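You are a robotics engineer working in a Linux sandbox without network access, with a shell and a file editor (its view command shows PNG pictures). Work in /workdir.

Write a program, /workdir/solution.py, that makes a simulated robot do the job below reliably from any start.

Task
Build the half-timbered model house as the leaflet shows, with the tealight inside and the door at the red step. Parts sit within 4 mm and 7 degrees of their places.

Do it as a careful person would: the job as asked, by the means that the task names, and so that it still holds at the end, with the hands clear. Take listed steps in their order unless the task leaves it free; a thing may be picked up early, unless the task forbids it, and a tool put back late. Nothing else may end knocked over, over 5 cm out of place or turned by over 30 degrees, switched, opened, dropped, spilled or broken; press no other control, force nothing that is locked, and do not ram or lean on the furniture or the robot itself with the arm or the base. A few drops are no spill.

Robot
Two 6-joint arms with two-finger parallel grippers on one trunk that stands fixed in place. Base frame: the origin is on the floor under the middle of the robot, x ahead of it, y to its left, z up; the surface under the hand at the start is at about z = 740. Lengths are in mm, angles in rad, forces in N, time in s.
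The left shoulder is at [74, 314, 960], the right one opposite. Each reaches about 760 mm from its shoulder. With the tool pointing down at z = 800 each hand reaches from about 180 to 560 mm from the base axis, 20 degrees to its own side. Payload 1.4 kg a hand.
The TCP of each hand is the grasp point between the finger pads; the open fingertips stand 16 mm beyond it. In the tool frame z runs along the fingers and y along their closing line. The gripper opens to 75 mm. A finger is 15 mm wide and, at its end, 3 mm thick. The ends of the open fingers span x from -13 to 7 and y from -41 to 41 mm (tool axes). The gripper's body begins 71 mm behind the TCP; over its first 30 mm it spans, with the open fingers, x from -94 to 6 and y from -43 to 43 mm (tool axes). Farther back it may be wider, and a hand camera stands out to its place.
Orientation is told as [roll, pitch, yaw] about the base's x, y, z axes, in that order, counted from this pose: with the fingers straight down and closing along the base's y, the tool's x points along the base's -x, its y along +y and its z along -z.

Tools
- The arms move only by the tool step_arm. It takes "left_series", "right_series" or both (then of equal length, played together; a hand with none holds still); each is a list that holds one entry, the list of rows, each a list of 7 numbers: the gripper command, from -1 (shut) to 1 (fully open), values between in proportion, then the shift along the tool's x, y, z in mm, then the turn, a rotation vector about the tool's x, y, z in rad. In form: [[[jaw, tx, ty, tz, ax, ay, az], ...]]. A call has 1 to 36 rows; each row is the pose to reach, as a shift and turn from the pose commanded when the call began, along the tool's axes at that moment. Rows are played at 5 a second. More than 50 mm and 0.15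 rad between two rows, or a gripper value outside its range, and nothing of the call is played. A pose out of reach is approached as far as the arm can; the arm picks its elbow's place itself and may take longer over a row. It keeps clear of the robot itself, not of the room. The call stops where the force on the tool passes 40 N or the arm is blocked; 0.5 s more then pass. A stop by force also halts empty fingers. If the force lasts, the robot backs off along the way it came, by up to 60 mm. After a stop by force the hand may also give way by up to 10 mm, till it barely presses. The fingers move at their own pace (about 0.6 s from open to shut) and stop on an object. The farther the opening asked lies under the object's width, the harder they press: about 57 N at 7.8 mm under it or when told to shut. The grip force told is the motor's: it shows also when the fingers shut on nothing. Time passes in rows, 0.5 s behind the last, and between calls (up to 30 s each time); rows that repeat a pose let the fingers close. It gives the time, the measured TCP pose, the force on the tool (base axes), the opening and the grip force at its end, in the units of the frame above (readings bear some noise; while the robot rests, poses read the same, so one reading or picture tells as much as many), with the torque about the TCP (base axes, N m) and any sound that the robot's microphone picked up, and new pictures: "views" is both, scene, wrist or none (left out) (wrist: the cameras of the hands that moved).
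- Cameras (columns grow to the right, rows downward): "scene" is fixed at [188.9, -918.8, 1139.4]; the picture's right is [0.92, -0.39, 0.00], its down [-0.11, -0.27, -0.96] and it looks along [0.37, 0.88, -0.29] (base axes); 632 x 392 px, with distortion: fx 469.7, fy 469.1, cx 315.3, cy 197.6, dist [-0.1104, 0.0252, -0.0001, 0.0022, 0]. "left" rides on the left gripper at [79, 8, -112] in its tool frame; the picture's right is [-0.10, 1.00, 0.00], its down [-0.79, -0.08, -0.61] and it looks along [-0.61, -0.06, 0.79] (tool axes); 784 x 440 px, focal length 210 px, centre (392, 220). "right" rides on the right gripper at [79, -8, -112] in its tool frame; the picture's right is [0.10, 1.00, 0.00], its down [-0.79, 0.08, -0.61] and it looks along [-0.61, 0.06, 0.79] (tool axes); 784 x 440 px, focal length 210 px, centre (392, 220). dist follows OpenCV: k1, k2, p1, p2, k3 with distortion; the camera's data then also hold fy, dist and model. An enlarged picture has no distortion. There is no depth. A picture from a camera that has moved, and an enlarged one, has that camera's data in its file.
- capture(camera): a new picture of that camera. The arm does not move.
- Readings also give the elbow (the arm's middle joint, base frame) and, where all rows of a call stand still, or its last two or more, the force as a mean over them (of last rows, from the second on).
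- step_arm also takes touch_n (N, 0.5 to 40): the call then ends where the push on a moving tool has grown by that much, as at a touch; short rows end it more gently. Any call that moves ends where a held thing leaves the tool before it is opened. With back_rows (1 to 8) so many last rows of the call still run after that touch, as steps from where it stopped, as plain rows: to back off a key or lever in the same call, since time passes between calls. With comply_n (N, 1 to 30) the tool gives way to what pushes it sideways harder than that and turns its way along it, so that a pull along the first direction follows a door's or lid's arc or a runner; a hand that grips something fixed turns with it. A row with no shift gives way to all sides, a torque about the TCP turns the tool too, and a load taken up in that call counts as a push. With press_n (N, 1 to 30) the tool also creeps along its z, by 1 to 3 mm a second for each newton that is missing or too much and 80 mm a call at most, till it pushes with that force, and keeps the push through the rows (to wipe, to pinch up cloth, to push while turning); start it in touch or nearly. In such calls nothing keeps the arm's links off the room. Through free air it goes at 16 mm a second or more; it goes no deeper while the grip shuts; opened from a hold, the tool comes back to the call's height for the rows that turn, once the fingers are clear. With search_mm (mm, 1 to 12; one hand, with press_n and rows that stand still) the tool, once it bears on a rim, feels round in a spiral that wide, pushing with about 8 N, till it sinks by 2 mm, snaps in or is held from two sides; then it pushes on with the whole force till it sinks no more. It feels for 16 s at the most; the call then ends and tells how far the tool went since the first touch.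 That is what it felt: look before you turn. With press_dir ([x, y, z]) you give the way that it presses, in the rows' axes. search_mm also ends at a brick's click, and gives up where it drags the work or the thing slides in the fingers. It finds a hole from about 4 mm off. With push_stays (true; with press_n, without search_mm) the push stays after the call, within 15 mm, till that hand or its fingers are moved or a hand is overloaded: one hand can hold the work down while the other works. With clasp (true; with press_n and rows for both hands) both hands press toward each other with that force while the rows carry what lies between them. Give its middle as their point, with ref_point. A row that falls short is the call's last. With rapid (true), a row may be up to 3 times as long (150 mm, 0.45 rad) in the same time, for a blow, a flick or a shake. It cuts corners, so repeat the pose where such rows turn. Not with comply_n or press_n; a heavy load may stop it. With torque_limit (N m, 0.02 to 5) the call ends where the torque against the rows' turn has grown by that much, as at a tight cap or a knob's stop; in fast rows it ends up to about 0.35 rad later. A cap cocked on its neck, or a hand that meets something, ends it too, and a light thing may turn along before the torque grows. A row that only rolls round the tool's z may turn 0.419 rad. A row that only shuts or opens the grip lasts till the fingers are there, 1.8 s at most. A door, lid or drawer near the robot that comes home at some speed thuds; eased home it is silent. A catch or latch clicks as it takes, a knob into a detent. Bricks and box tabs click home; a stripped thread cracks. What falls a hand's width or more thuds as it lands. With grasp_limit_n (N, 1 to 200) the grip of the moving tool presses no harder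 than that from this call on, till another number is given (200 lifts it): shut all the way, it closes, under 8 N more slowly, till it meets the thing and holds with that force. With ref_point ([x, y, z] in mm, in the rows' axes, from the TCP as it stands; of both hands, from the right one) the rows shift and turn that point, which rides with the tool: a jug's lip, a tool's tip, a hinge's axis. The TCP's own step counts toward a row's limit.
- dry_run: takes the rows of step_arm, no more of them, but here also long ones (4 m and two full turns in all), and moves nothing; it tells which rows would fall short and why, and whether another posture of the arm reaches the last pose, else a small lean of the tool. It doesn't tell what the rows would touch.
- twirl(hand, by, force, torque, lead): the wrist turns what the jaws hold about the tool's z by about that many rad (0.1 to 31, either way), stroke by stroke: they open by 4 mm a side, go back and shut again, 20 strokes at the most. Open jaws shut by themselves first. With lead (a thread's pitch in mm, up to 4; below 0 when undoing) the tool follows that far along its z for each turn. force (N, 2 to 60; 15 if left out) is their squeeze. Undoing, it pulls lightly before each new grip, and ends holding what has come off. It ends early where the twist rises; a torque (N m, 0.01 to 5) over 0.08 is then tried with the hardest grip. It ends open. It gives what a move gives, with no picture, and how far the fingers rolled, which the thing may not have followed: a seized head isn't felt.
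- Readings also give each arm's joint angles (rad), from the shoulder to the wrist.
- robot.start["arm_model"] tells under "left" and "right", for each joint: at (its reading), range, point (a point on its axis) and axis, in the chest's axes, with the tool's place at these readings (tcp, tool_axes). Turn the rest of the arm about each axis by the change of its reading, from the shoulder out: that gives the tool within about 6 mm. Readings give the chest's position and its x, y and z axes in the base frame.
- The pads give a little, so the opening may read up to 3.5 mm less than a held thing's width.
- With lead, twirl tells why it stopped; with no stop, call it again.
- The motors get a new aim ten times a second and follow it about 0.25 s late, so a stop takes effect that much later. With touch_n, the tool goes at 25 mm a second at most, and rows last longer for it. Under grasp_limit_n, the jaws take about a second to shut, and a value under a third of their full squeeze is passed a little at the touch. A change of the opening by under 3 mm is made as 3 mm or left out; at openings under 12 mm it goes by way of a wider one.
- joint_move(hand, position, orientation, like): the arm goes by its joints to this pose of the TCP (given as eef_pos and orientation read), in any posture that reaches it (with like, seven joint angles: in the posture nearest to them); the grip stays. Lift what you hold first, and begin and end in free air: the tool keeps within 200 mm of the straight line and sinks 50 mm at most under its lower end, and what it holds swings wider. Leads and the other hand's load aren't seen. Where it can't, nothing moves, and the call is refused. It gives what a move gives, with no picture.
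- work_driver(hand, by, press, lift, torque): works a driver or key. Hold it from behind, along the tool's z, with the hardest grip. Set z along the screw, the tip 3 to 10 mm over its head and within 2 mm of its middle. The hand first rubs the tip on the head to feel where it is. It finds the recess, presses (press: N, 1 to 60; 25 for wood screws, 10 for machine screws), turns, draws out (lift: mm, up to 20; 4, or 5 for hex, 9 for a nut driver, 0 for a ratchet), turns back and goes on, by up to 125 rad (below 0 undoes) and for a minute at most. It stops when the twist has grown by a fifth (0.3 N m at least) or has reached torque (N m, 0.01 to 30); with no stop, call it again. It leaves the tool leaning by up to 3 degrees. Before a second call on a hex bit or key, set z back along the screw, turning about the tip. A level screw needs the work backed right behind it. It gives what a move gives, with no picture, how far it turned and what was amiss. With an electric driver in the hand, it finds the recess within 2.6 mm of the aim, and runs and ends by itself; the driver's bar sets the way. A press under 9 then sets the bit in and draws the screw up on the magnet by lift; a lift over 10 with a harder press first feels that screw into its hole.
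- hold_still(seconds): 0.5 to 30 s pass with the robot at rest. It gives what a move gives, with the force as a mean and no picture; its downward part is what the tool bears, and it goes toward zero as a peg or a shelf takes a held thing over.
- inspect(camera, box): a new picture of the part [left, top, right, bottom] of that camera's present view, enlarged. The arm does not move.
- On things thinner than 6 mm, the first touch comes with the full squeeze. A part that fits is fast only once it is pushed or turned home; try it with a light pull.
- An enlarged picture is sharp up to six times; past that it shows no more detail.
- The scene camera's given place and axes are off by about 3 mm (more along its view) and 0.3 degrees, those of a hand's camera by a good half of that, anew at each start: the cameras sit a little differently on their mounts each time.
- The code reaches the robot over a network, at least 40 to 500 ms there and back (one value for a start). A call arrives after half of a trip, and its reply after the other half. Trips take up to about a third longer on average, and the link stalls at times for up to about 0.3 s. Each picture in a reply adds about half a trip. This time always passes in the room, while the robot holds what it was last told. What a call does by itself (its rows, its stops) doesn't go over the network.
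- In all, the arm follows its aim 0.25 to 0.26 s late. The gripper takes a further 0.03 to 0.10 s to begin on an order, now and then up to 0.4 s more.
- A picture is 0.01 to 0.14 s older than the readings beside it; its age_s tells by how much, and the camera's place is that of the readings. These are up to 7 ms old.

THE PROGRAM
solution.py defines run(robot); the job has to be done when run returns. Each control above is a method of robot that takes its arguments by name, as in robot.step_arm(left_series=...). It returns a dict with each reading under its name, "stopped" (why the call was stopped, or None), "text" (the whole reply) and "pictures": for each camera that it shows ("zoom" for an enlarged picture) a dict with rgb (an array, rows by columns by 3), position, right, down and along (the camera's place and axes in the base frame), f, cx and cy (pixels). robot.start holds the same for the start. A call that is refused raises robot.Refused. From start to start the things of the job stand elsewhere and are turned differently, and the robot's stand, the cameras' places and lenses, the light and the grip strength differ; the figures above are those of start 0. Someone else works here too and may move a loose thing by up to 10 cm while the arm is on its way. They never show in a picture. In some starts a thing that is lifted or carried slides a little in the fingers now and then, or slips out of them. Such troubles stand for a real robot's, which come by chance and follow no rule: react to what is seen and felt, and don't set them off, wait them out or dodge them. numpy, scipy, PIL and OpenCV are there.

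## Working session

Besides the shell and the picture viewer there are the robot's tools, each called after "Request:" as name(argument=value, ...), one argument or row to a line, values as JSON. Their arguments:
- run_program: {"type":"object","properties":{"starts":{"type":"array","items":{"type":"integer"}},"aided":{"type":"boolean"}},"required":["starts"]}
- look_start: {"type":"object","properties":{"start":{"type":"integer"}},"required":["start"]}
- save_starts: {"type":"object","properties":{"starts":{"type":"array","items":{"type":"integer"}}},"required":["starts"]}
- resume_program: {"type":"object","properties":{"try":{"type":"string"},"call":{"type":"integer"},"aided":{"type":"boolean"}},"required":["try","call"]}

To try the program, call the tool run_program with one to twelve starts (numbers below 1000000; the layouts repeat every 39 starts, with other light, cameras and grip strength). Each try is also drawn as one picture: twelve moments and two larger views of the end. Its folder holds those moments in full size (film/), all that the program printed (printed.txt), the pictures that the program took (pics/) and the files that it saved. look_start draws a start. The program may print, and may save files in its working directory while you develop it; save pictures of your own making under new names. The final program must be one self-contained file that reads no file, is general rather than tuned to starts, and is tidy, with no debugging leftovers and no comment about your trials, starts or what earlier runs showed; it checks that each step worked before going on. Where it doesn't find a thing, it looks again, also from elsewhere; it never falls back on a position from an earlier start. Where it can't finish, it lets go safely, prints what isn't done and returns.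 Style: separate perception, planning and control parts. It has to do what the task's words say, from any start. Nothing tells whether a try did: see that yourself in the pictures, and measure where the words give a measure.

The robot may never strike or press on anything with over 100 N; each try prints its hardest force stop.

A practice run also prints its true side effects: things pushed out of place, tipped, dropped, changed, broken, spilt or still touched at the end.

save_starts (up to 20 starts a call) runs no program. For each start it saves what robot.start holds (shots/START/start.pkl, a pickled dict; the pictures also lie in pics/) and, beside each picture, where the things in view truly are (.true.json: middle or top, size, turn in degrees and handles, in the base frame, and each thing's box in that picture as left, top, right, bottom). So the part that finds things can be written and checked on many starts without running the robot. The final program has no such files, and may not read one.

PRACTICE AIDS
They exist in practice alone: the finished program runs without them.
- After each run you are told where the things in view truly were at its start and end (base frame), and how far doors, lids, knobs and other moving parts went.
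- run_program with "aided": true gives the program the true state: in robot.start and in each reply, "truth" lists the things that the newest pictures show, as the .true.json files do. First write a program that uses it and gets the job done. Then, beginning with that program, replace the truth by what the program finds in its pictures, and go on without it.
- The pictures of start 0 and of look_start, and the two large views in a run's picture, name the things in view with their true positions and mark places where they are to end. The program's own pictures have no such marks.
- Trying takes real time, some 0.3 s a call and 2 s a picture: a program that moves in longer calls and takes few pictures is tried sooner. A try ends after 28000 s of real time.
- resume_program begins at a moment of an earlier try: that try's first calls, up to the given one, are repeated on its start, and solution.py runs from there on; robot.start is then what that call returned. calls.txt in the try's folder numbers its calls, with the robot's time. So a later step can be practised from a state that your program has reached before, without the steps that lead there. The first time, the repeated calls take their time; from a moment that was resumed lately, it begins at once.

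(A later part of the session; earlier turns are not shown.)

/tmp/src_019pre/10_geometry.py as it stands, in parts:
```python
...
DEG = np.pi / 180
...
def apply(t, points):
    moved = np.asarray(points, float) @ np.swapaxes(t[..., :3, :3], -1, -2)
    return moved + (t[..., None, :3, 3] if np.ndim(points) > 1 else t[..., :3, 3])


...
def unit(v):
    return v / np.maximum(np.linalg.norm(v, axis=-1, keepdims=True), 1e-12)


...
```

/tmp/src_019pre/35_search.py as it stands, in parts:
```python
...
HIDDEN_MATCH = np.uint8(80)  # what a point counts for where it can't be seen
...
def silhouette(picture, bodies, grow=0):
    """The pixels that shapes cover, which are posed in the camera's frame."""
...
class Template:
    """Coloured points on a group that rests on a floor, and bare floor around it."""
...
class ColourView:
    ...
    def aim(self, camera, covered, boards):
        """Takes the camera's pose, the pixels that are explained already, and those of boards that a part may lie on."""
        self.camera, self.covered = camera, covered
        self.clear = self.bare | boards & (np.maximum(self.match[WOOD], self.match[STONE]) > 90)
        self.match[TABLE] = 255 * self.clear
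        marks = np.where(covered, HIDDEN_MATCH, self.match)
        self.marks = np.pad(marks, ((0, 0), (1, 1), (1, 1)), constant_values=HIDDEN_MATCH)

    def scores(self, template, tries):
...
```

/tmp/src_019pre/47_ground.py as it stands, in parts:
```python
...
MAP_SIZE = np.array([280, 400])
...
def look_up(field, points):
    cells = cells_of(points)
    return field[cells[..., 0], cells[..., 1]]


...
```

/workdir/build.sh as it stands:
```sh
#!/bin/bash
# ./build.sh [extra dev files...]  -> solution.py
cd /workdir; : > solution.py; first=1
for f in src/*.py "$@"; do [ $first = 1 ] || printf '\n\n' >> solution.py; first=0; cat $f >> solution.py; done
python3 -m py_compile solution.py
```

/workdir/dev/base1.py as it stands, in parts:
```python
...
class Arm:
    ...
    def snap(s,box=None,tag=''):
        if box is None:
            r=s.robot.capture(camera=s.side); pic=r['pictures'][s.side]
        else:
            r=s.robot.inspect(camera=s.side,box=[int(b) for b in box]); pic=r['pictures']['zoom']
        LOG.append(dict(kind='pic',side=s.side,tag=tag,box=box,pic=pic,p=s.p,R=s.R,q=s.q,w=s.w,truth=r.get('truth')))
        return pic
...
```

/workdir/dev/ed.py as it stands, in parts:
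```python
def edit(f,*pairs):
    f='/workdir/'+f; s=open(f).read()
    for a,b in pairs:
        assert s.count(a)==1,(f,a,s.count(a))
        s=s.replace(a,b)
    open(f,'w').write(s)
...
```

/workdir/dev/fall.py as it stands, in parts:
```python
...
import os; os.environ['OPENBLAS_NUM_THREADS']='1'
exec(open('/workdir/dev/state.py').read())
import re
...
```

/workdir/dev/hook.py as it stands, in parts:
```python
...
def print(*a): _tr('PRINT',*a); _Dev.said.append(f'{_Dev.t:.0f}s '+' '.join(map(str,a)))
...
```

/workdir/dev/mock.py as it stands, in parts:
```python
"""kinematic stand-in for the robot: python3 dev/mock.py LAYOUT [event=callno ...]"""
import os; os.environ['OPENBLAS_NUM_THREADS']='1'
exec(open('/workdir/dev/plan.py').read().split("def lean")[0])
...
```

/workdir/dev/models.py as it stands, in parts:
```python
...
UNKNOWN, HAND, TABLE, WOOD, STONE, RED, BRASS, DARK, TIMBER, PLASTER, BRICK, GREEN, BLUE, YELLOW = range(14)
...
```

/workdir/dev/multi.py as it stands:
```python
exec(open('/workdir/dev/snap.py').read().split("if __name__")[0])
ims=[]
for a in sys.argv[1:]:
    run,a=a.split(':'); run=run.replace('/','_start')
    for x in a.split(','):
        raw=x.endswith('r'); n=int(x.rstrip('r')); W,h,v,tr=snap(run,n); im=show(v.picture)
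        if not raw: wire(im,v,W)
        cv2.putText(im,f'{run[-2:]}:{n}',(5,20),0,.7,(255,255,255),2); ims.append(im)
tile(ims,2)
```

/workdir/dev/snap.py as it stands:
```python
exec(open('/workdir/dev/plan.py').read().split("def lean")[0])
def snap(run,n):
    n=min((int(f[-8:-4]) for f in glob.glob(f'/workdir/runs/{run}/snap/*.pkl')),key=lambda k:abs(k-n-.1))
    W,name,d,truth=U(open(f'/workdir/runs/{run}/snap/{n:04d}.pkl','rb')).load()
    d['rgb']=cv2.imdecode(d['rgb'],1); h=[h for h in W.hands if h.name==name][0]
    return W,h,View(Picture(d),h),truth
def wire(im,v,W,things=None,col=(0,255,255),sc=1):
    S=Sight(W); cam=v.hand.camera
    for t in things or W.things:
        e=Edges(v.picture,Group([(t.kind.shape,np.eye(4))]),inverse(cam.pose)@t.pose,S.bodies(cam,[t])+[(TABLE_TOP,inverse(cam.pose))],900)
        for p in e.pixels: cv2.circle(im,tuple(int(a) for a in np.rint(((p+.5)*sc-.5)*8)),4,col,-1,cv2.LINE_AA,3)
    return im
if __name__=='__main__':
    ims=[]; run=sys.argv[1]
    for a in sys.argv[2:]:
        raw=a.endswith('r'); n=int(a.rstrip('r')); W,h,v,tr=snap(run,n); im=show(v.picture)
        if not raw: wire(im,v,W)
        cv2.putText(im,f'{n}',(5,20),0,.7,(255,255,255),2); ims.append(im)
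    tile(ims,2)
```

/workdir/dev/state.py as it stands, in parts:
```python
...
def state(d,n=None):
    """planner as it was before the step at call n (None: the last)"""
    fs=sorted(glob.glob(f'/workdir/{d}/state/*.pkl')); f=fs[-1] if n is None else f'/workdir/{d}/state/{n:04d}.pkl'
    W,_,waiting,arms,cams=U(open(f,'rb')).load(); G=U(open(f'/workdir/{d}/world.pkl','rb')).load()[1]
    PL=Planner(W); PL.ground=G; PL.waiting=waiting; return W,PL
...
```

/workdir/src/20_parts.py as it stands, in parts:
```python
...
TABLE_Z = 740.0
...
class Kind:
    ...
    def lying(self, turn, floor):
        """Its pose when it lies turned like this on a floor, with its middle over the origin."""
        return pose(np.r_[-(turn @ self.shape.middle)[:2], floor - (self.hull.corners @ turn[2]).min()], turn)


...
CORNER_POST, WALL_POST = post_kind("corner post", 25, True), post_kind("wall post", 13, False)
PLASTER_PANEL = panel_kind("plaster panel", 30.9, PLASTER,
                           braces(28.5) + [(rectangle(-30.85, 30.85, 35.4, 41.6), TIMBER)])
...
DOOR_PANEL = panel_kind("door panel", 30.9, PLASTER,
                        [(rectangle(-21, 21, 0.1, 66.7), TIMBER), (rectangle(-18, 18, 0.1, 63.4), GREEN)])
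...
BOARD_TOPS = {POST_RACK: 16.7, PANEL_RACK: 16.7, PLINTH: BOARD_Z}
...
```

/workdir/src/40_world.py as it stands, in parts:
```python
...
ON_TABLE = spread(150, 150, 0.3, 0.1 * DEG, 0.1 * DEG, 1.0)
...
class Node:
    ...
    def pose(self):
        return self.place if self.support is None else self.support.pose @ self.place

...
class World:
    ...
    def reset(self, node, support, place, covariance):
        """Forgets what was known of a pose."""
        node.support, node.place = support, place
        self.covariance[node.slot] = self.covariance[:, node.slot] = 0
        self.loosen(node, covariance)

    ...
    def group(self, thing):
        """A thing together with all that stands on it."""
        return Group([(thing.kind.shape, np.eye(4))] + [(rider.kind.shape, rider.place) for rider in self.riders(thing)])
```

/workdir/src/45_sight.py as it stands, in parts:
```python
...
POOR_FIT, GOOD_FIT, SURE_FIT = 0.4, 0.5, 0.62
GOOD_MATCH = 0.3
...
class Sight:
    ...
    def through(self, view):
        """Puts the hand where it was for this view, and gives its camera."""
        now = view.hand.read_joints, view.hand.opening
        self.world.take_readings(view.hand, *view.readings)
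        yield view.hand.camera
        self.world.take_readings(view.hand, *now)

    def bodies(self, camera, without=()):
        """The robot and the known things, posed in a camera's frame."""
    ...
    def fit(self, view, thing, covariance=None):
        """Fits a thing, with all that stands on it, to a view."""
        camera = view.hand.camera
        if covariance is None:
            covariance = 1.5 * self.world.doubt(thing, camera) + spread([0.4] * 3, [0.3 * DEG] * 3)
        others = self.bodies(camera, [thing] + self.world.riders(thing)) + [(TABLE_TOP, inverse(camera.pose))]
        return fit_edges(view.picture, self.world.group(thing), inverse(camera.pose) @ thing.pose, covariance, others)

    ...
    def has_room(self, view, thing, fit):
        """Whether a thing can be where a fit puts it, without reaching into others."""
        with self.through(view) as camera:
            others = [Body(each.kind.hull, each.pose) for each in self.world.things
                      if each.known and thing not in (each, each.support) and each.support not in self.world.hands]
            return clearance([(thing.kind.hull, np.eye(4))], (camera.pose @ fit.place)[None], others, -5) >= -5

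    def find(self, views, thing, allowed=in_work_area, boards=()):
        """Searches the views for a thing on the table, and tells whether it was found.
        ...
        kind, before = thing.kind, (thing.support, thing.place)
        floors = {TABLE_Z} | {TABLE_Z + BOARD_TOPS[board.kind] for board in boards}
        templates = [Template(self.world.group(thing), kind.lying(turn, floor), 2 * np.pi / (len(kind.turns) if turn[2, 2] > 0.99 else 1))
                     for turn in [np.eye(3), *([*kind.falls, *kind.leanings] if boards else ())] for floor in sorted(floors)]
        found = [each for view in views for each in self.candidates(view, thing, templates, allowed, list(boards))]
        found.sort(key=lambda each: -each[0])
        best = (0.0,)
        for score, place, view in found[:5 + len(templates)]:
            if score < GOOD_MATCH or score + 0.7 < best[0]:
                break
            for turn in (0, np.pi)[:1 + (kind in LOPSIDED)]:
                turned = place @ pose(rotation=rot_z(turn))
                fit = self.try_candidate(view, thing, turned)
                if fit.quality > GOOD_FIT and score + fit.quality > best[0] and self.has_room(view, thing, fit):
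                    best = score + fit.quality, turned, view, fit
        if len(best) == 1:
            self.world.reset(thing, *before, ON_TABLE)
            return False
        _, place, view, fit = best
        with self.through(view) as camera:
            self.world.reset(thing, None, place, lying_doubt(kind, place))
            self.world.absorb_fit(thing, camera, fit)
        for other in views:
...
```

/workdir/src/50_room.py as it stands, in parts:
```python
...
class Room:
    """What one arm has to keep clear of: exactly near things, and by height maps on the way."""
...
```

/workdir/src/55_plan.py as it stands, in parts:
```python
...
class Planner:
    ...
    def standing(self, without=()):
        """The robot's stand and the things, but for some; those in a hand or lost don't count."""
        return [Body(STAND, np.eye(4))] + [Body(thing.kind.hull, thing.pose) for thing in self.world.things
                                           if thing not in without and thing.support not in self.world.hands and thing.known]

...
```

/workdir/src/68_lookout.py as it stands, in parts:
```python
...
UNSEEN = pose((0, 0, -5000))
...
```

```bash
cd /workdir && (nohup sh -c 'python3 dev/mock.py 4 > /tmp/m4.txt 2>&1; python3 dev/mock.py 19 g2m2=drop g5m2=drop g11m2=drop g14m2=slide g16m2=drop > /tmp/m19.txt 2>&1' >/dev/null 2>&1 &); sed -n 60,204p src/30_vision.py
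```

```text
        points = apply(place, rows[:, :3])
        keep = np.where(sharp, left | right, left ^ right) & (points[:, 2] > 25)
        keep &= picture.shows(picture.project(points))
        rows, points = rows[keep], points[keep]
        pixels = picture.project(points)
        along = picture.project(points + rows[:, 3:6] @ place[:3, :3].T * 0.1) - pixels
        lengths = np.linalg.norm(along, axis=1) * 10 * rows[:, 12]
        self.pitch = max(3.0, lengths.sum() / (2 * count))
        keep = np.diff(np.floor(np.r_[0, np.cumsum(lengths)] / self.pitch)) > 0
        rows, points, pixels, along = rows[keep], points[keep], pixels[keep], unit(along[keep])
        normals = np.c_[-along[:, 1], along[:, 0]]

        beside = np.vstack([pixels, pixels - 1.5 * normals, pixels + 1.5 * normals])
        depth, colour = cast_scene(group.posed(place) + others, picture.rays(beside))
        depth, colour = depth.reshape(3, -1), colour.reshape(3, -1)
        before, after = (points[:, 2] / depth[1:] - 1) * picture.f
        printed = (colour[1] != colour[2]) & (np.abs(after - before) < 12)  # a print at a grazing angle tells nothing
        keep = (depth[0] > points[:, 2] - 0.4) & (printed | (np.abs(before + after) > 0.3))
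        keep &= (colour[1:] != HAND).all(0)

        self.picture = picture
        self.rows, self.pixels, self.normals = rows[keep], pixels[keep], normals[keep]
        self.colours = colour[1:, keep]
        self.contrast = LOG_COLOURS[self.colours[1]] - LOG_COLOURS[self.colours[0]]
        self.contrast[(self.colours == UNKNOWN).any(0)] = 0
        points = points[keep]
        self.gradient = picture.f / points[:, 2:] * np.c_[
            self.normals, -(self.normals * points[:, :2]).sum(1) / points[:, 2]] @ place[:3, :3]
        self.jacobian = np.c_[self.gradient, np.cross(self.rows[:, :3], self.gradient)]
        self.jacobian[:, 5] *= not group.round_about_z
        self.trust = np.clip(np.linalg.norm(self.contrast, axis=1) / 0.6, 0.35, 1.0)

    def evidence(self, reach, near=False):
        """How much the picture looks like each edge, from -reach to reach pixels across it."""
        steps = np.arange(-reach - 2, reach + 3)
        line = self.pixels[:, None] + steps[:, None] * self.normals[:, None]
        along = np.c_[self.normals[:, 1], -self.normals[:, 0]][:, None]
        profile = sum(sample(self.picture.light, line + k * along) for k in (-2.4, -1.2, 0, 1.2, 2.4))
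        # A logarithm draws an edge toward its dark side, so an edge that is near gets one fixed scale.
        profile = profile / profile[:, reach - 2:reach + 7].mean(1, keepdims=True) if near else np.log(profile)
        change = profile[:, 2:] - profile[:, :-2]
        change = (change[:, :-2] + 2 * change[:, 1:-1] + change[:, 2:]) / 3

        # Shade changes brightness but not hue, so the two are judged apart.
        bright = change.mean(2)
        hue = change - bright[..., None]
        want_bright = self.contrast.mean(1)
        want_hue = self.contrast - want_bright[:, None]
        hue_size = np.linalg.norm(want_hue, axis=1)[:, None]
        hue_match = np.einsum("nkc,nc->nk", hue, unit(want_hue))
        sure = np.clip(np.abs(want_bright) / 0.6, 0, 1)[:, None]
        signed = bright * np.where(want_bright < 0, -1, 1)[:, None]
        strength = np.maximum(signed, -signed * (1 - sure))
        by_hue = np.clip(hue_size / 0.25, 0, 1)
        strength = np.maximum(strength * (1 - 0.6 * by_hue) + 2.5 * by_hue * hue_match, 0)
        strength *= self.picture.shows(line[:, 2:-2], 1)
        return strength


def find_peaks(strength, most=4):
    """The strongest local maxima of each row: sub-pixel offsets from its middle, and merits."""
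    a, b, c = strength[:, :-2], strength[:, 1:-1], strength[:, 2:]
    height = np.where((b > a) & (b >= c), b, 0)
    order = np.argsort(-height, axis=1)[:, :most]
    a, b, c, height = (np.take_along_axis(v, order, 1) for v in (a, b, c, height))
    offset = order + 1 - strength.shape[1] // 2 + 0.5 * (a - c) / np.minimum(a - 2 * b + c, -1e-6)
    merit = height ** 2 / (height ** 2 + 0.07 ** 2) * np.sqrt(height / (height[:, :1] + 1e-6))
    return np.where(height > 0, offset, 1e3), merit


def search_twist(edges, covariance, mean, rng):
    """The small motion that lays the most edges on the picture's, by a narrowing random search."""
    root = np.linalg.cholesky(covariance + 1e-12 * np.eye(6))
    sway = np.linalg.norm(edges.jacobian @ root, axis=1)
    reach = int(np.clip(3 * np.percentile(sway, 90) + 4, 6, 90))
    strength = edges.evidence(reach)
    crest = strength >= cv2.dilate(strength, np.ones((1, 5), np.uint8))
    merit = np.where(crest, strength ** 2 / (strength ** 2 + 0.1 ** 2), 0) * edges.trust[:, None]
    pick = np.arange(0, len(merit), max(1, len(merit) // 220))
    merit, effect, start = merit[pick], edges.jacobian[pick] @ root, edges.jacobian[pick] @ mean
    sizes, axes = np.linalg.eigh(effect.T @ effect / len(pick))
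    steps = np.arange(merit.shape[1])
    tries = rng.normal(size=(2500, 6)) * 1.15
    tries[0] = 0
    blur = max(1.2, np.median(sway) / 3.5)
    while True:
        field = np.zeros((len(merit), len(steps) + 2))
        for k in range(-int(2.5 * blur), int(2.5 * blur) + 1):
            moved = merit[:, np.clip(steps + k, 0, len(steps) - 1)]
            field[:, 1:-1] = np.maximum(field[:, 1:-1], moved * np.exp(-0.5 * (k / blur) ** 2))
        for _ in range(2):
            at = np.clip(np.rint(tries @ effect.T + start).astype(int) + reach + 1, 0, len(steps) + 1)
            score = field[np.arange(len(pick)), at].mean(1) - 0.004 * (tries ** 2).sum(1)
            best = tries[np.argsort(-score)[:60]]
            jitter = np.minimum(0.6 * blur / np.sqrt(np.maximum(sizes, 1e-9)), 0.45)
            tries = np.vstack([best, np.repeat(best, 14, 0) + rng.normal(size=(840, 6)) * jitter @ axes.T])
        if blur <= 1.2:
            return mean + root @ best[0]
        blur = max(1.2, blur / 1.8)


class Fit:
    """A shape's pose in the camera's frame, with what the edges alone tell of it."""

    def __init__(self, place, edges=None, information=None, pull=None, quality=0.0):
        self.place, self.edges, self.quality = place, edges, quality
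        self.information, self.pull = information, pull  # for a twist in the shape's frame
        self.count = 0 if edges is None else len(edges.pixels)


def fit_edges(picture, group, guess, covariance, others, start=None):
    """Refines a guessed pose in the camera's frame, where the others may hide parts of the group."""
    rng = np.random.default_rng(0)
    prior = np.linalg.inv(covariance + np.diag([1e-6] * 3 + [1e-10] * 3))
    place = guess if start is None else start

    for stage in range(2 if start is None else 0):
        edges = Edges(picture, group, place, others)
        if len(edges.pixels) < 12:
            return Fit(guess)
        room = covariance
        if stage:
            room = np.linalg.inv(prior + edges.jacobian.T @ edges.jacobian / len(edges.pixels) / 12)
        place = place @ twist_pose(search_twist(edges, room, np.zeros(6), rng))

    for widths in ((2.5, 1.8, 1.3), (1.3, 1.0, 0.8), (0.8, 0.8, 0.8)):
        edges = Edges(picture, group, place, others)
        if len(edges.pixels) < 12:
            return Fit(guess)
        offsets, merits = find_peaks(edges.evidence(7, True))
        drift = pose_twist(inverse(guess) @ place)
        twist = np.zeros(6)
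        for width in widths:
            miss = offsets - (edges.jacobian @ twist)[:, None]
            odds = merits * np.exp(-0.5 * (miss / width) ** 2)
            share = odds / (odds.sum(1, keepdims=True) + 0.12)
            weight = edges.trust * min(1.0, edges.pitch / 12) / max(0.5, width * 0.6) ** 2
            information = edges.jacobian.T @ (edges.jacobian * (weight * share.sum(1))[:, None])
            pull = edges.jacobian.T @ (weight * (share * offsets).sum(1))
            twist = np.linalg.solve(information + prior, pull - prior @ drift)
        place = place @ twist_pose(twist)
    edges.miss, edges.match = (share * miss).sum(1) / (share.sum(1) + 1e-9), share.sum(1)
    edges.found = (merits * np.exp(-0.5 * (miss / 1.2) ** 2)).max(1)
    quality = float(edges.found @ edges.trust / edges.trust.sum())
    return Fit(place, edges, information, pull - information @ twist, quality)
```

```bash
cd /workdir && cat > /tmp/t.py <<'E'
import os; os.environ['OPENBLAS_NUM_THREADS']='1'
exec(open('/workdir/dev/state.py').read())
for f in sorted(glob.glob('runs/018_start52/snap/*.pkl')):
    n=int(f[-8:-4])
    if not 218<n<262: continue
    W,h,v,tr=snap('018_start52',n); S=Sight(W); t=[t for t in W.things if t.kind is PLASTER_PANEL][0]; PL=Planner(W)
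    W.reset(t,None,UNSEEN,ON_TABLE); boards=[e for e in W.things if e.kind in BOARD_TOPS]; floors=Room(None,np.full(MAP_SIZE,TABLE_Z),PL.standing([t])).heights
    def allowed(p): return (np.linalg.norm(p[:,:2]-(459,206),axis=1)<160)&(look_up(floors,p)>p[:,2]-5)
    t0=time.time(); log=[]; o=S.try_candidate; oc=S.candidates; sc={}
    def cands(*a):
        r=oc(*a)
        for s,p,_ in r: sc[p.tobytes()]=s
        return r
    S.candidates=cands
    def tc(v,t,p):
        f=o(v,t,p)
        if f.quality>.5:
            with S.through(v) as cam:
                P=cam.pose@f.place; others=S.bodies(cam,[t]); sil=silhouette(v.picture,[(t.kind.shape,f.place)]); cov=silhouette(v.picture,others)
                free=(sil&~cov).sum()/max(sil.sum(),1)
            log.append((round(sc.get(p.tobytes(),-1),2),round(f.quality,2),f.count,round(free,2),S.has_room(v,t,f),apply(P,t.kind.shape.middle).round().tolist(),round(np.arccos(P[2,2])/DEG)))
        return f
    S.try_candidate=tc; ok=S.find([v],t,allowed,boards)
    print(n,h.name,ok,'elev %.0f'%(np.arcsin(unit(h.camera.pose[:3,3]-(446,269,790))[2])/DEG),'%.1fs'%(time.time()-t0))
    for l in sorted([l for l in log if l[4]],key=lambda l:-l[0]-l[1])[:3]: print('    ',*l)
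E
python3 /tmp/t.py
```

```text
219 left True elev 57 2.6s
     0.63 0.52 204 0.0 True [411.0, 220.0, 794.0] 2
     0.5 0.54 320 0.18 True [415.0, 288.0, 804.0] 6
220 right True elev 22 2.2s
     0.51 0.79 121 0.13 True [446.0, 112.0, 770.0] 59
223 left True elev 52 0.9s
     0.79 0.76 263 0.0 True [398.0, 289.0, 771.0] 28
225 left False elev 62 4.4s
227 left True elev 51 0.8s
     0.81 0.8 378 0.0 True [393.0, 262.0, 776.0] 27
229 left True elev 59 3.5s
     0.39 0.87 310 0.0 True [445.0, 274.0, 786.0] 38
     0.43 0.62 218 0.0 True [422.0, 311.0, 798.0] 12
     0.42 0.57 245 0.02 True [420.0, 325.0, 800.0] 13
231 left True elev 49 1.1s
     0.95 0.89 334 0.0 True [389.0, 264.0, 780.0] 30
234 right False elev 31 0.1s
236 right False elev 46 0.5s
239 right True elev 25 0.8s
     0.74 0.77 116 0.18 True [497.0, 119.0, 771.0] 51
242 left True elev 39 2.9s
     0.43 0.52 194 0.03 True [472.0, 339.0, 793.0] 5
245 left True elev 63 3.9s
     0.35 0.85 605 0.12 True [444.0, 275.0, 791.0] 38
247 left True elev 56 3.5s
     0.4 0.54 97 0.0 True [466.0, 219.0, 793.0] 4
     0.4 0.53 122 0.0 True [468.0, 240.0, 796.0] 9
253 left True elev 63 3.6s
     0.33 0.85 555 0.12 True [444.0, 275.0, 790.0] 38
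254 right True elev 22 1.5s
     0.58 0.68 174 0.0 True [409.0, 378.0, 780.0] 68
256 left True elev 57 3.0s
     0.79 0.52 469 0.07 True [448.0, 290.0, 792.0] 30
258 left False elev 62 2.8s
260 left True elev 59 1.6s
     0.41 0.58 127 0.0 True [430.0, 281.0, 798.0] 25
```

```bash
cd /workdir && python3 dev/multi.py 018/52:229r,233r,237r,245r 2>&1 | tail -n 2
```

```text
(no output)
```

```bash
cd /workdir && python3 dev/multi.py 018/52:223,231,227,245,220,239 2>&1 | tail -n 2
```

```text
(no output)
```

View /workdir/v/m.png

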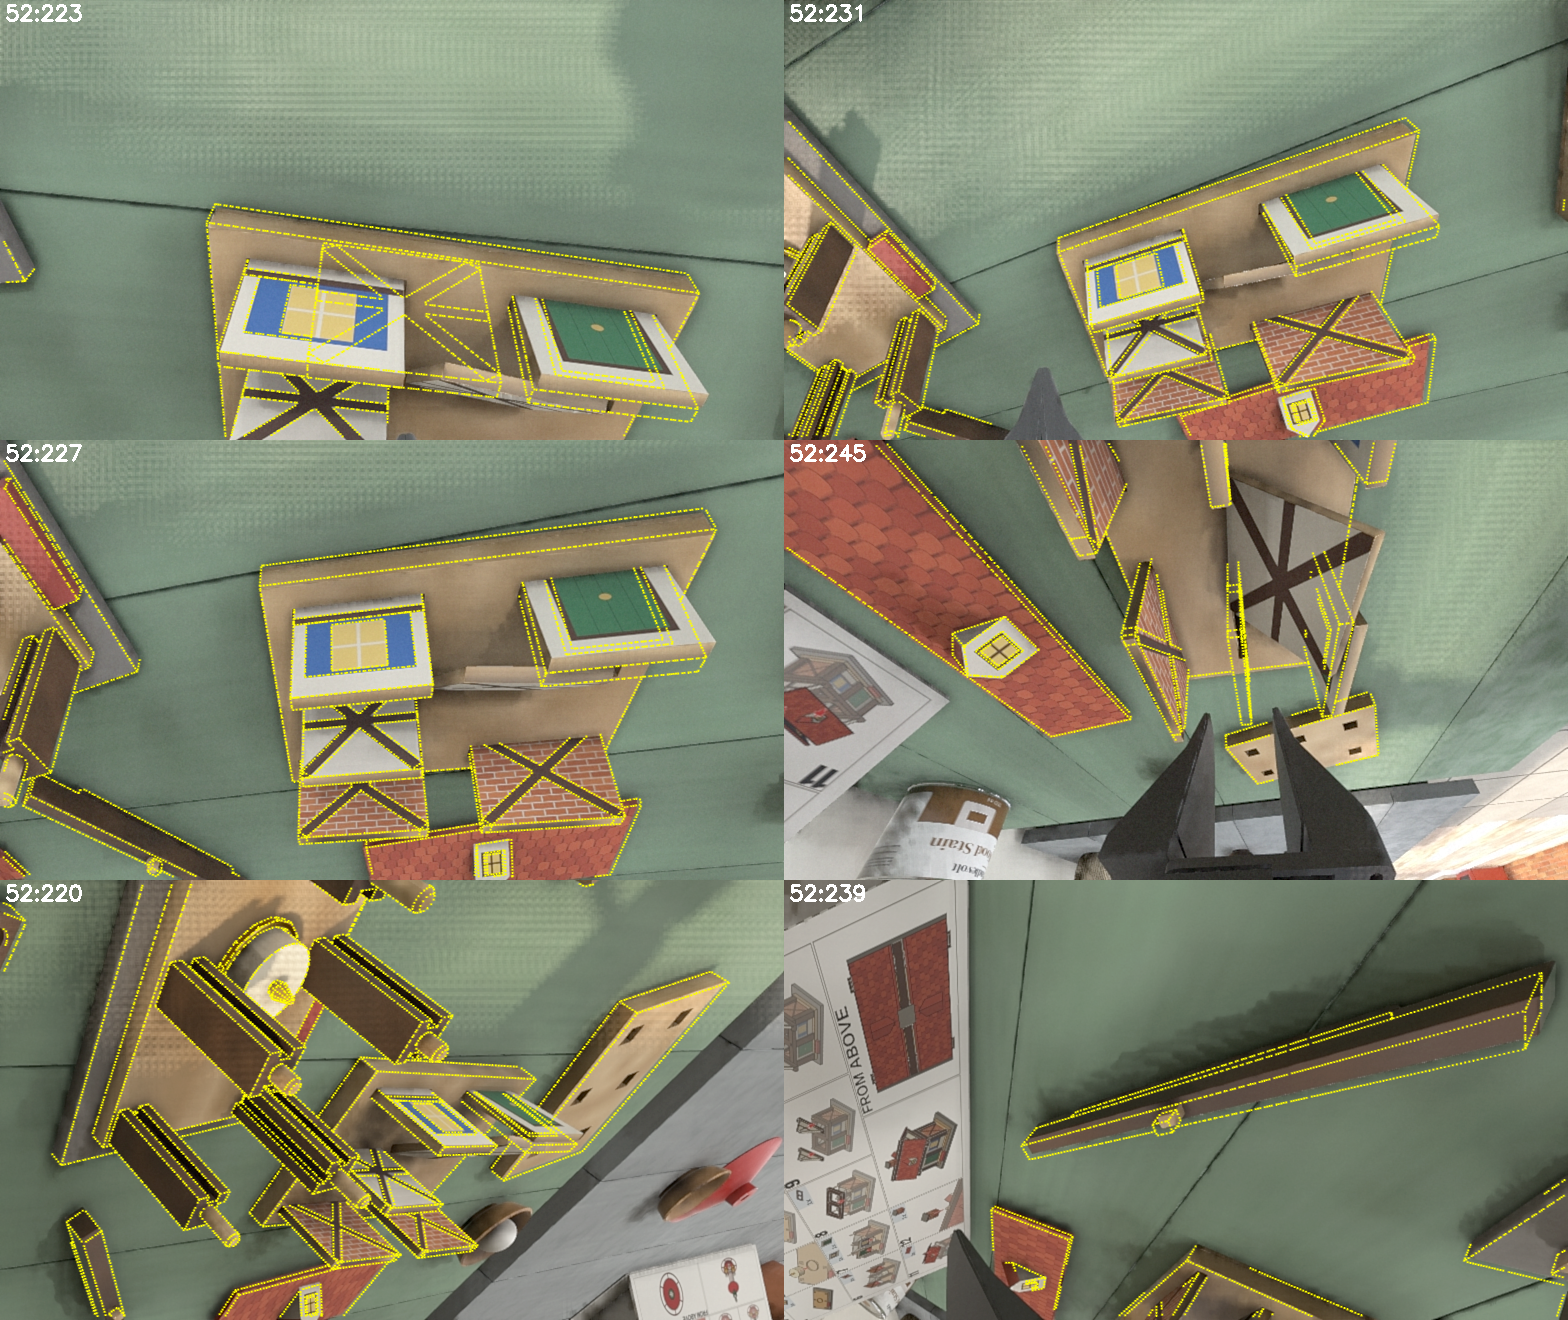

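```bash
cd /workdir && sed -i 's/t=\[t for t in W.things if t.kind is PLASTER_PANEL\]\[0\]/t=[t for t in W.things if t.kind is PLASTER_PANEL][int(sys.argv[1])]/' /tmp/t.py && python3 /tmp/t.py 1
```

```text
219 left True elev 57 1.8s
     0.38 0.85 420 0.0 True [445.0, 273.0, 789.0] 38
     0.45 0.58 115 0.29 True [420.0, 330.0, 801.0] 7
     0.5 0.51 203 0.19 True [415.0, 283.0, 809.0] 6
220 right False elev 22 1.9s
223 left True elev 52 0.7s
     0.65 0.75 464 0.46 True [393.0, 292.0, 772.0] 26
     0.69 0.61 208 0.74 True [393.0, 325.0, 773.0] 25
225 left True elev 62 2.2s
     0.35 0.62 219 0.0 True [482.0, 204.0, 786.0] 39
     0.35 0.51 21 0.0 True [517.0, 212.0, 798.0] 38
227 left False elev 51 2.2s
229 left True elev 59 1.8s
     0.42 0.65 460 0.03 True [420.0, 326.0, 802.0] 12
     0.46 0.52 324 0.0 True [412.0, 280.0, 803.0] 5
231 left True elev 49 0.5s
     0.9 0.91 346 0.0 True [387.0, 251.0, 782.0] 29
234 right False elev 31 0.1s
236 right False elev 46 0.3s
239 right True elev 25 0.4s
     0.85 0.78 126 0.18 True [482.0, 122.0, 770.0] 51
242 left True elev 39 1.3s
     0.43 0.52 194 0.03 True [472.0, 339.0, 793.0] 5
245 left False elev 63 1.8s
247 left True elev 56 1.3s
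     0.66 0.56 120 0.16 True [451.0, 279.0, 790.0] 38
253 left False elev 63 1.7s
254 right True elev 22 0.8s
     0.58 0.79 291 0.0 True [408.0, 372.0, 782.0] 68
256 left True elev 57 1.6s
     0.67 0.59 427 0.0 True [447.0, 285.0, 794.0] 31
     0.71 0.54 152 0.0 True [452.0, 261.0, 792.0] 36
258 left False elev 62 2.4s
260 left True elev 59 1.7s
     0.4 0.62 177 0.03 True [425.0, 316.0, 797.0] 23
     0.41 0.57 197 0.0 True [433.0, 283.0, 800.0] 29
```

```bash
cd /workdir && cat > /tmp/t2.py <<'E'
exec(open('/workdir/dev/state.py').read())
W,PL=state('runs/018_start40',12)
for t in W.things:
    k=t.kind
    if t.support is not None and k not in (PLASTER_PANEL,CORNER_POST,DOOR_PANEL): continue
    for name,turn in [('up',np.eye(3))]+[('fall',f) for f in k.falls[:1]]+[('lean',f) for f in k.leanings[1:2]]:
        T=Template(W.group(t),k.lying(turn,TABLE_Z),1); out=[]
        for el in (20,40,60):
            a=np.arange(72)*5*DEG; s=np.c_[np.cos(a)*np.cos(el*DEG),np.sin(a)*np.cos(el*DEG),np.full(72,np.sin(el*DEG))]
            w=np.sqrt(np.maximum(s@T.normals[:T.count].T,0)).mean(1); out.append('%.2f-%.2f'%(w.min(),w.max()))
        print(k.name,name,*out)
E
python3 /tmp/t2.py | sort -u
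```

```text
Traceback (most recent call last):
  File "/tmp/t2.py", line 2, in <module>
    W,PL=state('runs/018_start40',12)
         ~~~~~^^^^^^^^^^^^^^^^^^^^^^^
  File "<string>", line 5, in state
FileNotFoundError: [Errno 2] No such file or directory: '/workdir/runs/018_start40/state/0012.pkl'
```

```bash
cd /workdir; ls runs/018_start40/state | head -n 3; n=$(ls runs/018_start40/state | head -n 1 | sed 's/^0*//; s/.pkl//'); sed -i "s/018_start40',12)/018_start40',$n)/" /tmp/t2.py; python3 /tmp/t2.py | sort -u; cat /tmp/m4.txt | cut -c1-400; pgrep -af mock
```

```text
0010.pkl
0026.pkl
0042.pkl
chimney fall 0.31-0.49 0.36-0.53 0.37-0.51
chimney up 0.35-0.47 0.41-0.51 0.42-0.51
corner post fall 0.31-0.51 0.41-0.58 0.46-0.60
corner post lean 0.08-0.57 0.08-0.60 0.30-0.59
corner post up 0.28-0.42 0.27-0.39 0.24-0.33
door panel fall 0.51-0.55 0.67-0.71 0.77-0.80
door panel lean 0.08-0.77 0.08-0.81 0.48-0.83
door panel up 0.10-0.47 0.11-0.44 0.11-0.38
gable up 0.17-0.50 0.20-0.53 0.26-0.50
panel rack up 0.16-0.50 0.21-0.52 0.24-0.49
plaster panel fall 0.48-0.54 0.64-0.69 0.73-0.77
plaster panel lean 0.09-0.75 0.09-0.78 0.48-0.82
plaster panel up 0.12-0.46 0.13-0.44 0.13-0.38
plinth up 0.48-0.55 0.64-0.70 0.73-0.78
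post rack up 0.33-0.46 0.39-0.50 0.40-0.49
ridge beam up 0.21-0.49 0.26-0.52 0.29-0.50
roof half up 0.36-0.58 0.47-0.70 0.63-0.75
tealight fall 0.27-0.45 0.32-0.51 0.36-0.52
tealight up 0.45-0.46 0.51-0.52 0.52-0.53
timber frame up 0.43-0.51 0.55-0.62 0.61-0.67
built 20 t 1044 pics 205 cpu 227 1044s The house is built.
truly on plinth: 20
```

```bash
cd /workdir && python3 - <<'E'
exec(open('dev/ed.py').read())
edit('src/35_search.py',("""        marks = np.where(covered, HIDDEN_MATCH, self.match)
""","""        marks = np.where(covered, HIDDEN_MATCH, self.match)
        marks[WOOD, boards] = HIDDEN_MATCH  # wood before wood tells nothing
"""))
E
./build.sh dev/hook.py; python3 /tmp/t.py 0 | grep -v False; cat /tmp/m19.txt | cut -c1-500; cat dev/fall.py
```

```text
219 left True elev 57 1.0s
     0.33 0.85 419 0.0 True [445.0, 273.0, 789.0] 38
     0.34 0.58 269 0.11 True [442.0, 292.0, 794.0] 17
223 left True elev 52 3.2s
     0.32 0.51 322 0.03 True [441.0, 307.0, 794.0] 41
229 left True elev 59 0.7s
     0.35 0.87 341 0.0 True [445.0, 274.0, 787.0] 38
231 left True elev 49 0.9s
     0.32 0.72 53 0.0 True [437.0, 202.0, 794.0] 37
242 left True elev 39 1.3s
     0.31 0.55 223 0.04 True [432.0, 344.0, 796.0] 12
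245 left True elev 63 0.5s
     0.35 0.85 606 0.12 True [444.0, 275.0, 791.0] 38
253 left True elev 63 0.5s
     0.33 0.85 555 0.12 True [444.0, 275.0, 790.0] 38
254 right True elev 22 2.0s
     0.33 0.51 254 0.16 True [438.0, 198.0, 797.0] 32
260 left True elev 59 1.8s
     0.32 0.56 195 0.0 True [424.0, 307.0, 798.0] 23
built 6 t 451 pics 84 cpu 83  to build the wall post in. | 447s Setback: there is no way to build the wall post in. | 447s Setback: there is no way to build the wall post in. | 451s Not built in: wall post, plaster panel, plaster panel, brick panel, brick panel, window panel, door panel, timber frame, gable, gable, ridge beam, roof half, roof half, chimney.
truly on plinth: 6
"""dev/fall.py kindprefix starts...: can the planner build in a fallen part?"""
import os; os.environ['OPENBLAS_NUM_THREADS']='1'
exec(open('/workdir/dev/state.py').read())
import re
def trial(d,kind,seed,nth=0):
    ns=[int(re.search(r' c(\d+)',l).group(1)) for l in open(d+'/trace.txt') if 'TAKE '+kind.name in l]
    n=max(int(f[-8:-4]) for f in glob.glob(d+'/state/*.pkl') if int(f[-8:-4])<=ns[min(nth,len(ns)-1)])
    W,PL=state(d,n); rng=np.random.default_rng(seed); t=[t for t in W.things if t.kind is kind and not t.built][0]
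    goals=[g for g in goals_of(W,kind) if not any(o.built and o.kind is kind and gap(o.seat.place,g.place)[0]<1 for o in W.things)]
    a,b=t.pose[:3,3],W.things[0].pose[:3,3]; others=PL.standing([t])
    for k in range(999):
        p=flat_pose(*(a+(b-a)*rng.uniform(0,.7)+rng.normal(size=3)*(25+k/3))[:2],0,rng.uniform(-3.14,3.14))@kind.lying(kind.falls[rng.integers(len(kind.falls))],TABLE_Z)
        if clearance([(kind.hull,np.eye(4))],p[None],others)>1 and p[0,3]>200: break
    t.support,t.place=None,p; txt=f'{d[-2:]} {kind.name[:6]} {fp(pose(apply(p,kind.shape.middle),p[:3,:3]))} gap {clearance([(kind.hull,np.eye(4))],p[None],others):.0f}:'; t0=time.time()
    for k in range(6):
        tr=plan_move(PL,[t],goals)
        if tr is None: txt+=' NONE(take %.1f)'%min(e.least_cost(20) for e in PL.takings(t)); break
        if not isinstance(tr,Transfer): txt+=' '+type(tr).__name__; break
        g=tr.setting.goal; txt+=f" {tr.thing.kind.name[:2]}{tr.taking.hand.name[0]}{tr.cost:.0f}>"+('FINAL' if g.final else 'rack' if g.support else 'up' if g.pose[2,2]>.9 else 'lie')
        tr.thing.support,tr.thing.place=g.support,g.place
        if g.final: break
    print(txt,f'{time.time()-t0:.0f}s',flush=True)
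kind=[k for k in KINDS.values() if k.name.startswith(sys.argv[1])][0]
for s in sys.argv[2:]:
    for nth in (0,1): trial(f'runs/018_start{s}',kind,int(s)+nth*100,nth)
```

```bash
cd /workdir && python3 - <<'E'
exec(open('dev/ed.py').read())
edit('src/45_sight.py',("""                if fit.quality > GOOD_FIT and score + fit.quality > best[0] and self.has_room(view, thing, fit):
""","""                good = fit.quality > GOOD_FIT if place[2, 2] > 0.99 else fit.quality > SURE_FIT and fit.count > 60
                if good and score + fit.quality > best[0] and self.has_room(view, thing, fit):
"""),("if score < GOOD_MATCH or score + 0.7 < best[0]:","if score < GOOD_MATCH * (0.85 if boards else 1) or score + 0.7 < best[0]:"))
E
./build.sh dev/hook.py; grep -E "SHOVE|TAKE|SET|PRINT|SEARCH|FOUND" mock/19/trace.txt | cut -c1-150 | sed -n 4,42p; cat dev/state.py; cat src/50_room.py | sed -n 1,164p
```

```text
  57.4 c34  SET tealight (327,-58,764 y-81) cost 1.1 lean 40 
  74.8 c47  TAKE corner post left (510,396,757 y1) cost 0.1 lean 0 slack 0 grip [0.0 0.0 60.0] cpu 29
  90.8 c55  SET corner post (246,-25,764 y-81) cost 0.2 lean 0 
  95.8 c56  PRINT Setback: the left arm stopped: the held thing left the tool.
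  95.8 c56  SEARCH corner post (246,-25,796 y-81)
 104.2 c63  FOUND corner post (250,151,750 y-171) up [-0.0 -1.0 -0.0]
 104.2 c63  TAKE corner post left (406,394,757 y1) cost 0.1 lean 0 slack 0 grip [0.0 0.0 60.0] cpu 34
 116.4 c70  SET corner post (246,-25,764 y-81) cost 0.2 lean 0 
 137.4 c84  TAKE corner post left (407,342,757 y-89) cost 0.2 lean 10 slack 0 grip [0.0 0.0 60.0] cpu 38
 150.4 c91  SET corner post (394,-2,764 y-171) cost 0.2 lean 10 
 171.4 c105 TAKE corner post left (458,395,757 y-89) cost 0.3 lean 20 slack 0 grip [0.0 0.0 60.0] cpu 42
 187.6 c113 SET corner post (408,-91,764 y99) cost 0.2 lean 20 
 193.0 c114 PRINT Setback: the left arm stopped: the held thing left the tool.
 193.0 c114 SEARCH corner post (475,-20,852 y128)
 205.2 c122 FOUND corner post (502,-57,750 y37) up [-0.0 -1.0 -0.0]
 205.2 c122 TAKE corner post right (250,151,750 y-171) cost 5.4 lean 30 slack 15 grip [0.0 -5.0 60.0] cpu 50
 220.2 c130 SET corner post (259,-114,764 y9) cost 0.8 lean 60 
 247.4 c146 TAKE corner post right (502,-57,750 y37) cost 1.9 lean 0 slack 0 grip [0.0 0.0 60.0] cpu 57
 262.6 c154 SET corner post (500,-160,750 y16) cost 0.1 lean 0 REST
 274.4 c161 TAKE corner post left (502,-160,750 y16) cost 2.4 lean 45 slack 0 grip [0.0 -5.0 60.0] cpu 60
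 290.2 c169 SET corner post (407,342,757 y-179) cost 0.3 lean 45 REST
 313.2 c181 TAKE corner post left (407,342,757 y-179) cost 0.3 lean 20 slack 0 grip [0.0 0.0 60.0] cpu 62
 326.8 c188 SET corner post (408,-91,764 y99) cost 0.2 lean 20 
 348.2 c202 TAKE wall post left (459,343,757 y1) cost 0.1 lean 0 slack 0 grip [0.0 0.0 60.0] cpu 67
 360.8 c209 SET wall post (320,-13,764 y9) cost 0.2 lean 0 
 386.2 c224 TAKE wall post left (511,344,757 y-89) cost 0.2 lean 10 slack 0 grip [0.0 0.0 60.0] cpu 71
 404.2 c232 SET wall post (334,-102,764 y-171) cost 0.1 lean 10 
 409.4 c233 PRINT Setback: the left arm stopped: the held thing left the tool.
 409.4 c233 SEARCH wall post (334,-103,803 y-171)
 424.0 c241 FOUND wall post (339,-155,750 y-171) up [-1.0 0.0 -0.0]
 424.0 c241 TAKE timber frame right (437,-284,740 y74) cost 0.1 lean 0 slack 0 grip [0.0 0.0 11.5] cpu 77
 434.6 c248 SET timber frame (464,-309,740 y12) cost 0.1 lean 0 REST
 447.2 c255 PRINT Setback: there is no way to build the wall post in.
 447.2 c255 PRINT Setback: there is no way to build the wall post in.
 447.2 c255 PRINT Setback: there is no way to build the wall post in.
 447.2 c255 PRINT Setback: there is no way to build the wall post in.
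 447.2 c255 PRINT Setback: there is no way to build the wall post in.
 447.2 c255 PRINT Setback: there is no way to build the wall post in.
 447.2 c255 PRINT Setback: there is no way to build the wall post in.
exec(open('/workdir/dev/snap.py').read().split("if __name__")[0])
def state(d,n=None):
    """planner as it was before the step at call n (None: the last)"""
    fs=sorted(glob.glob(f'/workdir/{d}/state/*.pkl')); f=fs[-1] if n is None else f'/workdir/{d}/state/{n:04d}.pkl'
    W,_,waiting,arms,cams=U(open(f,'rb')).load(); G=U(open(f'/workdir/{d}/world.pkl','rb')).load()[1]
    PL=Planner(W); PL.ground=G; PL.waiting=waiting; return W,PL
def fp(p): return '(%.0f,%.0f,%.0f y%.0f)'%(*p[:3,3],yaw_of(p)/DEG)
def why(PL,t,goals):
    for tk in PL.takings(t):
        ok=np.flatnonzero(np.isfinite(tk.costs)); good=[k for k in ok[:80] if np.isfinite(tk.check(k).cost)]
        print(t.kind.name,fp(t.pose),tk.room.hand.name,'rough',len(ok),'approach',sum(np.isfinite(x.approach.cost) for x in tk.checked.values()),'good',[(int(k),round(tk.costs[k],1)) for k in good][:8])
        for g in goals:
            S=Settings(tk.room,t.kind,g); ok=np.argwhere(np.isfinite(S.costs))[:80]; good=[(int(k),round(S.costs[u,k],1)) for u,k in ok if np.isfinite(S.check(u,k).cost)]
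            print('   set',fp(g.pose),'rough',len(ok),'entry',sum(np.isfinite(x.entry.cost) for x in S.checked.values()),good[:8])
def goals_of(W,kind): return [Goal(W.things[0],pl,kind.depth,True) for st in LEAFLET for k,pl in st if k is kind]
# ======================================================================
# Planning: keeping clear of things
# ======================================================================

TRAVEL_GAP = 15.0
SPARE_GAP = 22.0  # on top of that, where it costs no long detour
LINK_GAP = 55.0
NEAR = 10.0  # clearances beyond this are all as good
PILLAR = Shape([prism(circle(65, sides=8), -110, 130, HAND)])
HAND_BERTH = Shape([block(-135, 140, -85, 85, -180, 55, HAND)])  # what each arm leaves to the other
LINK_BERTH = Shape([prism(circle(88, sides=8), -88, 88, HAND)])
JOINT_WEIGHTS = np.array([450.0, 450.0, 350.0, 250.0, 200.0, 150.0])  # mm of travel for one rad


def raise_to_top(heights, shape, place):
    """Raises a height map to the top of a shape."""
    for solid in shape.solids:
        corners = apply(place, solid.corners)
        (i0, j0), (i1, j1) = cells_of(corners.min(0) - CELL), cells_of(corners.max(0) + CELL) + 1
        normals = solid.planes[:, :3] @ place[:3, :3].T
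        offsets = solid.planes[:, 3] + normals @ place[:3, 3] + 0.55 * CELL * np.hypot(*normals[:, :2].T)
        rise = np.where(np.abs(normals[:, 2]) < 1e-6, 1e-6, normals[:, 2])
        levels = (offsets - MAP_POINTS[i0:i1, j0:j1] @ normals[:, :2].T) / rise
        top = levels[..., rise > 0].min(-1, initial=corners[:, 2].max())
        bottom = levels[..., rise < 0].max(-1, initial=corners[:, 2].min())
        heights[i0:i1, j0:j1] = np.maximum(heights[i0:i1, j0:j1], np.where(top >= bottom, top, 0))


def probe_depth(probing, probed, places):
    """How near the edges of one shape, at these poses in another's frame, come to that other."""
    points = apply(places, probing.probes).reshape(-1, 3)
    points = points[((points > probed.low - NEAR) & (points < probed.high + NEAR)).all(1)]
    return probed.depths(points).min() if len(points) else NEAR


def clearance(movers, tools, bodies, enough=0.0):
    """How near shapes that ride on the tool come to the bodies, over these poses of the tool; exact down to enough."""
    least = NEAR
    for shape, inner in movers:
        places = tools @ inner
        corners = apply(places, shape.corners)
        low, high = corners.min((0, 1)) - NEAR, corners.max((0, 1)) + NEAR
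        for body in bodies:
            if (body.low < high).all() and (body.high > low).all():
                within = body.back @ places
                least = min(least, probe_depth(shape, body.shape, within), probe_depth(body.shape, shape, inverse(within)))
                if least < enough:
                    return least
    return least


def cover_of(movers):
    return np.vstack([apply(inner, shape.cover) for shape, inner in movers])


class Body:
    """A shape that stands still."""

    def __init__(self, shape, place):
        self.shape, self.place, self.back = shape, place, inverse(place)
        corners = apply(place, shape.corners)
        self.low, self.high = corners.min(0), corners.max(0)


class Room:
    """What one arm has to keep clear of: exactly near things, and by height maps on the way."""

    def __init__(self, hand, floor, bodies, heights=None):
        self.hand, self.floor, self.bodies = hand, floor, bodies
        self.heights = floor.copy() if heights is None else heights
        for body in bodies if heights is None else ():
            raise_to_top(self.heights, body.shape, body.place)

    def including(self, body):
        heights = self.heights.copy()
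        raise_to_top(heights, body.shape, body.place)
        return Room(self.hand, self.floor, self.bodies + [body], heights)

    def hand_ceiling(self):
        heights = self.heights.copy()
        raise_to_top(heights, PILLAR, pose(arm_base(self.hand.side)))
        return cv2.dilate(heights, disc(TRAVEL_GAP)) + TRAVEL_GAP

    def link_ceiling(self):
        return cv2.dilate(self.heights, disc(LINK_GAP)) + LINK_GAP

    def link_headroom(self, points):
        balls = link_balls(points)
        return (balls[..., 2] - look_up(self.link_ceiling, balls)).min(-1)

    def headroom(self, q, cover):
        """How far the arm, and these points on its tool, stay above what travel has to clear."""
        points, _, tools = chain(q, self.hand.side)
        moved = apply(tools, cover)
        return np.minimum((moved[..., 2] - look_up(self.hand_ceiling, moved)).min(-1), self.link_headroom(points))

    def floor_clearance(self, movers, tools):
        moved = apply(tools, cover_of(movers))
        corners = apply(tools, np.vstack([apply(inner, shape.corners) for shape, inner in movers]))
        return min((moved[..., 2] - look_up(self.floor, moved)).min(), corners[..., 2].min() - TABLE_Z)

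    def way_to_free_air(self, tool, guided, direction, cover, least):
        """Offsets that lead the tool by a guided shift, and then along a direction, into free air."""
        first = np.linspace(0, 1, 2 + int(np.linalg.norm(guided) / 15))[:, None] * guided
        offsets = np.vstack([first, guided + np.arange(6, 220, 6)[:, None] * direction])
        q = joints_for(shifted(tool, offsets), self.hand.side)
        within = np.cumprod(joint_room(self.hand.reading_for(q)) > 0).sum()
        earliest = len(first) - 1 + int(np.ceil(least / 6))
        if within <= earliest:
            return None
        free = np.flatnonzero(self.headroom(q[earliest:within], cover) >= 0)
        if not len(free) or self.link_headroom(chain(q[0], self.hand.side)[0]) < -8:
            return None
        return offsets[:earliest + free[0] + 1], len(first) - 1

    def stopovers(self, start, goal, rng):
        """Postures through which a route may lead: some over each of its ends, and some at random."""
        side, nodes = self.hand.side, []
        for end in (start, goal):
            tool = forward(end, side)
            outward = unit((tool[:3, 3] - arm_base(side)) * (1, 1, 0))
            offsets = [UP * rise + outward * reach for rise in (40, 90, 150, 220) for reach in (0, -0.7 * rise, 0.5 * rise)]
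            nodes += list(joints_for(shifted(tool, offsets), side)) + list(end - np.outer((0.12, 0.3, 0.5), np.eye(6)[1]))
        shares = np.clip(rng.uniform(-0.4, 1.4, (120, 1)), 0, 1)
        jitter = rng.normal(size=(120, 6)) * [0.15, 0.2, 0.3, 0.3, 0.15, 0.2] + [0, -0.45, 0.1, 0.05, 0, 0]
        nodes = np.vstack([nodes, start + shares * (goal - start) + jitter * rng.uniform(0.4, 1.5, (120, 1))])
        return np.clip(nodes, JOINT_LOW + 0.1, JOINT_HIGH - 0.1)

    def route(self, start, goal, cover, rng):
        """Corners of a path in joint angles, and how deep it dips below the travel clearance."""
        ends = np.array([start, goal])
        allowance = np.minimum(self.headroom(ends, cover), 0)

        def dips(a, b):
            """How far a straight piece lies under the clearance that it needs, and under the one it should have."""
            for spacing in (45, 12):
                q = np.linspace(a, b, int(np.linalg.norm((b - a) * JOINT_WEIGHTS) / spacing) + 3)
                from_ends = np.linalg.norm((q[:, None] - ends) * JOINT_WEIGHTS, axis=2)
                wanted = [np.where(from_ends < 50, allowance, 0).min(1) - 1, np.minimum(0.2 * from_ends.min(1) - 6, SPARE_GAP)]
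                lack = np.maximum(wanted - self.headroom(q, cover), 0).max(1)
                if lack[0] > 0:
                    break
            return lack

        if dips(start, goal).max() < 3:
            return [start, goal], 0.0
        nodes = self.stopovers(start, goal, rng)
        nodes = np.vstack([ends, nodes[self.headroom(nodes, cover) > 8][:60]])
        lengths = np.linalg.norm((nodes[:, None] - nodes) * JOINT_WEIGHTS, axis=2) + 30
        known = {}
        while True:
            previous = dijkstra(lengths, indices=1, return_predecessors=True)[1]
            path = [0]
            while path[-1] != 1:
                path.append(previous[path[-1]])
            edges = [tuple(sorted(edge)) for edge in zip(path, path[1:])]
            fresh = [edge for edge in edges if edge not in known]
            if not fresh:
                return list(nodes[path]), max(known[edge][0] for edge in edges)
            for i, j in fresh:
                known[i, j] = dips(nodes[i], nodes[j])
                lengths[i, j] = lengths[j, i] = lengths[i, j] + known[i, j] @ (400, 8)
```

```bash
cd /workdir && pgrep -af "mock|plan.py"; ./build.sh dev/hook.py && rm -rf /tmp/src_019 && cp -r src /tmp/src_019
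df -h /workdir | tail -n 1; du -sh runs
```

```text
/dev/vda        252G   11G   71G  13% /
8.3G	runs
```

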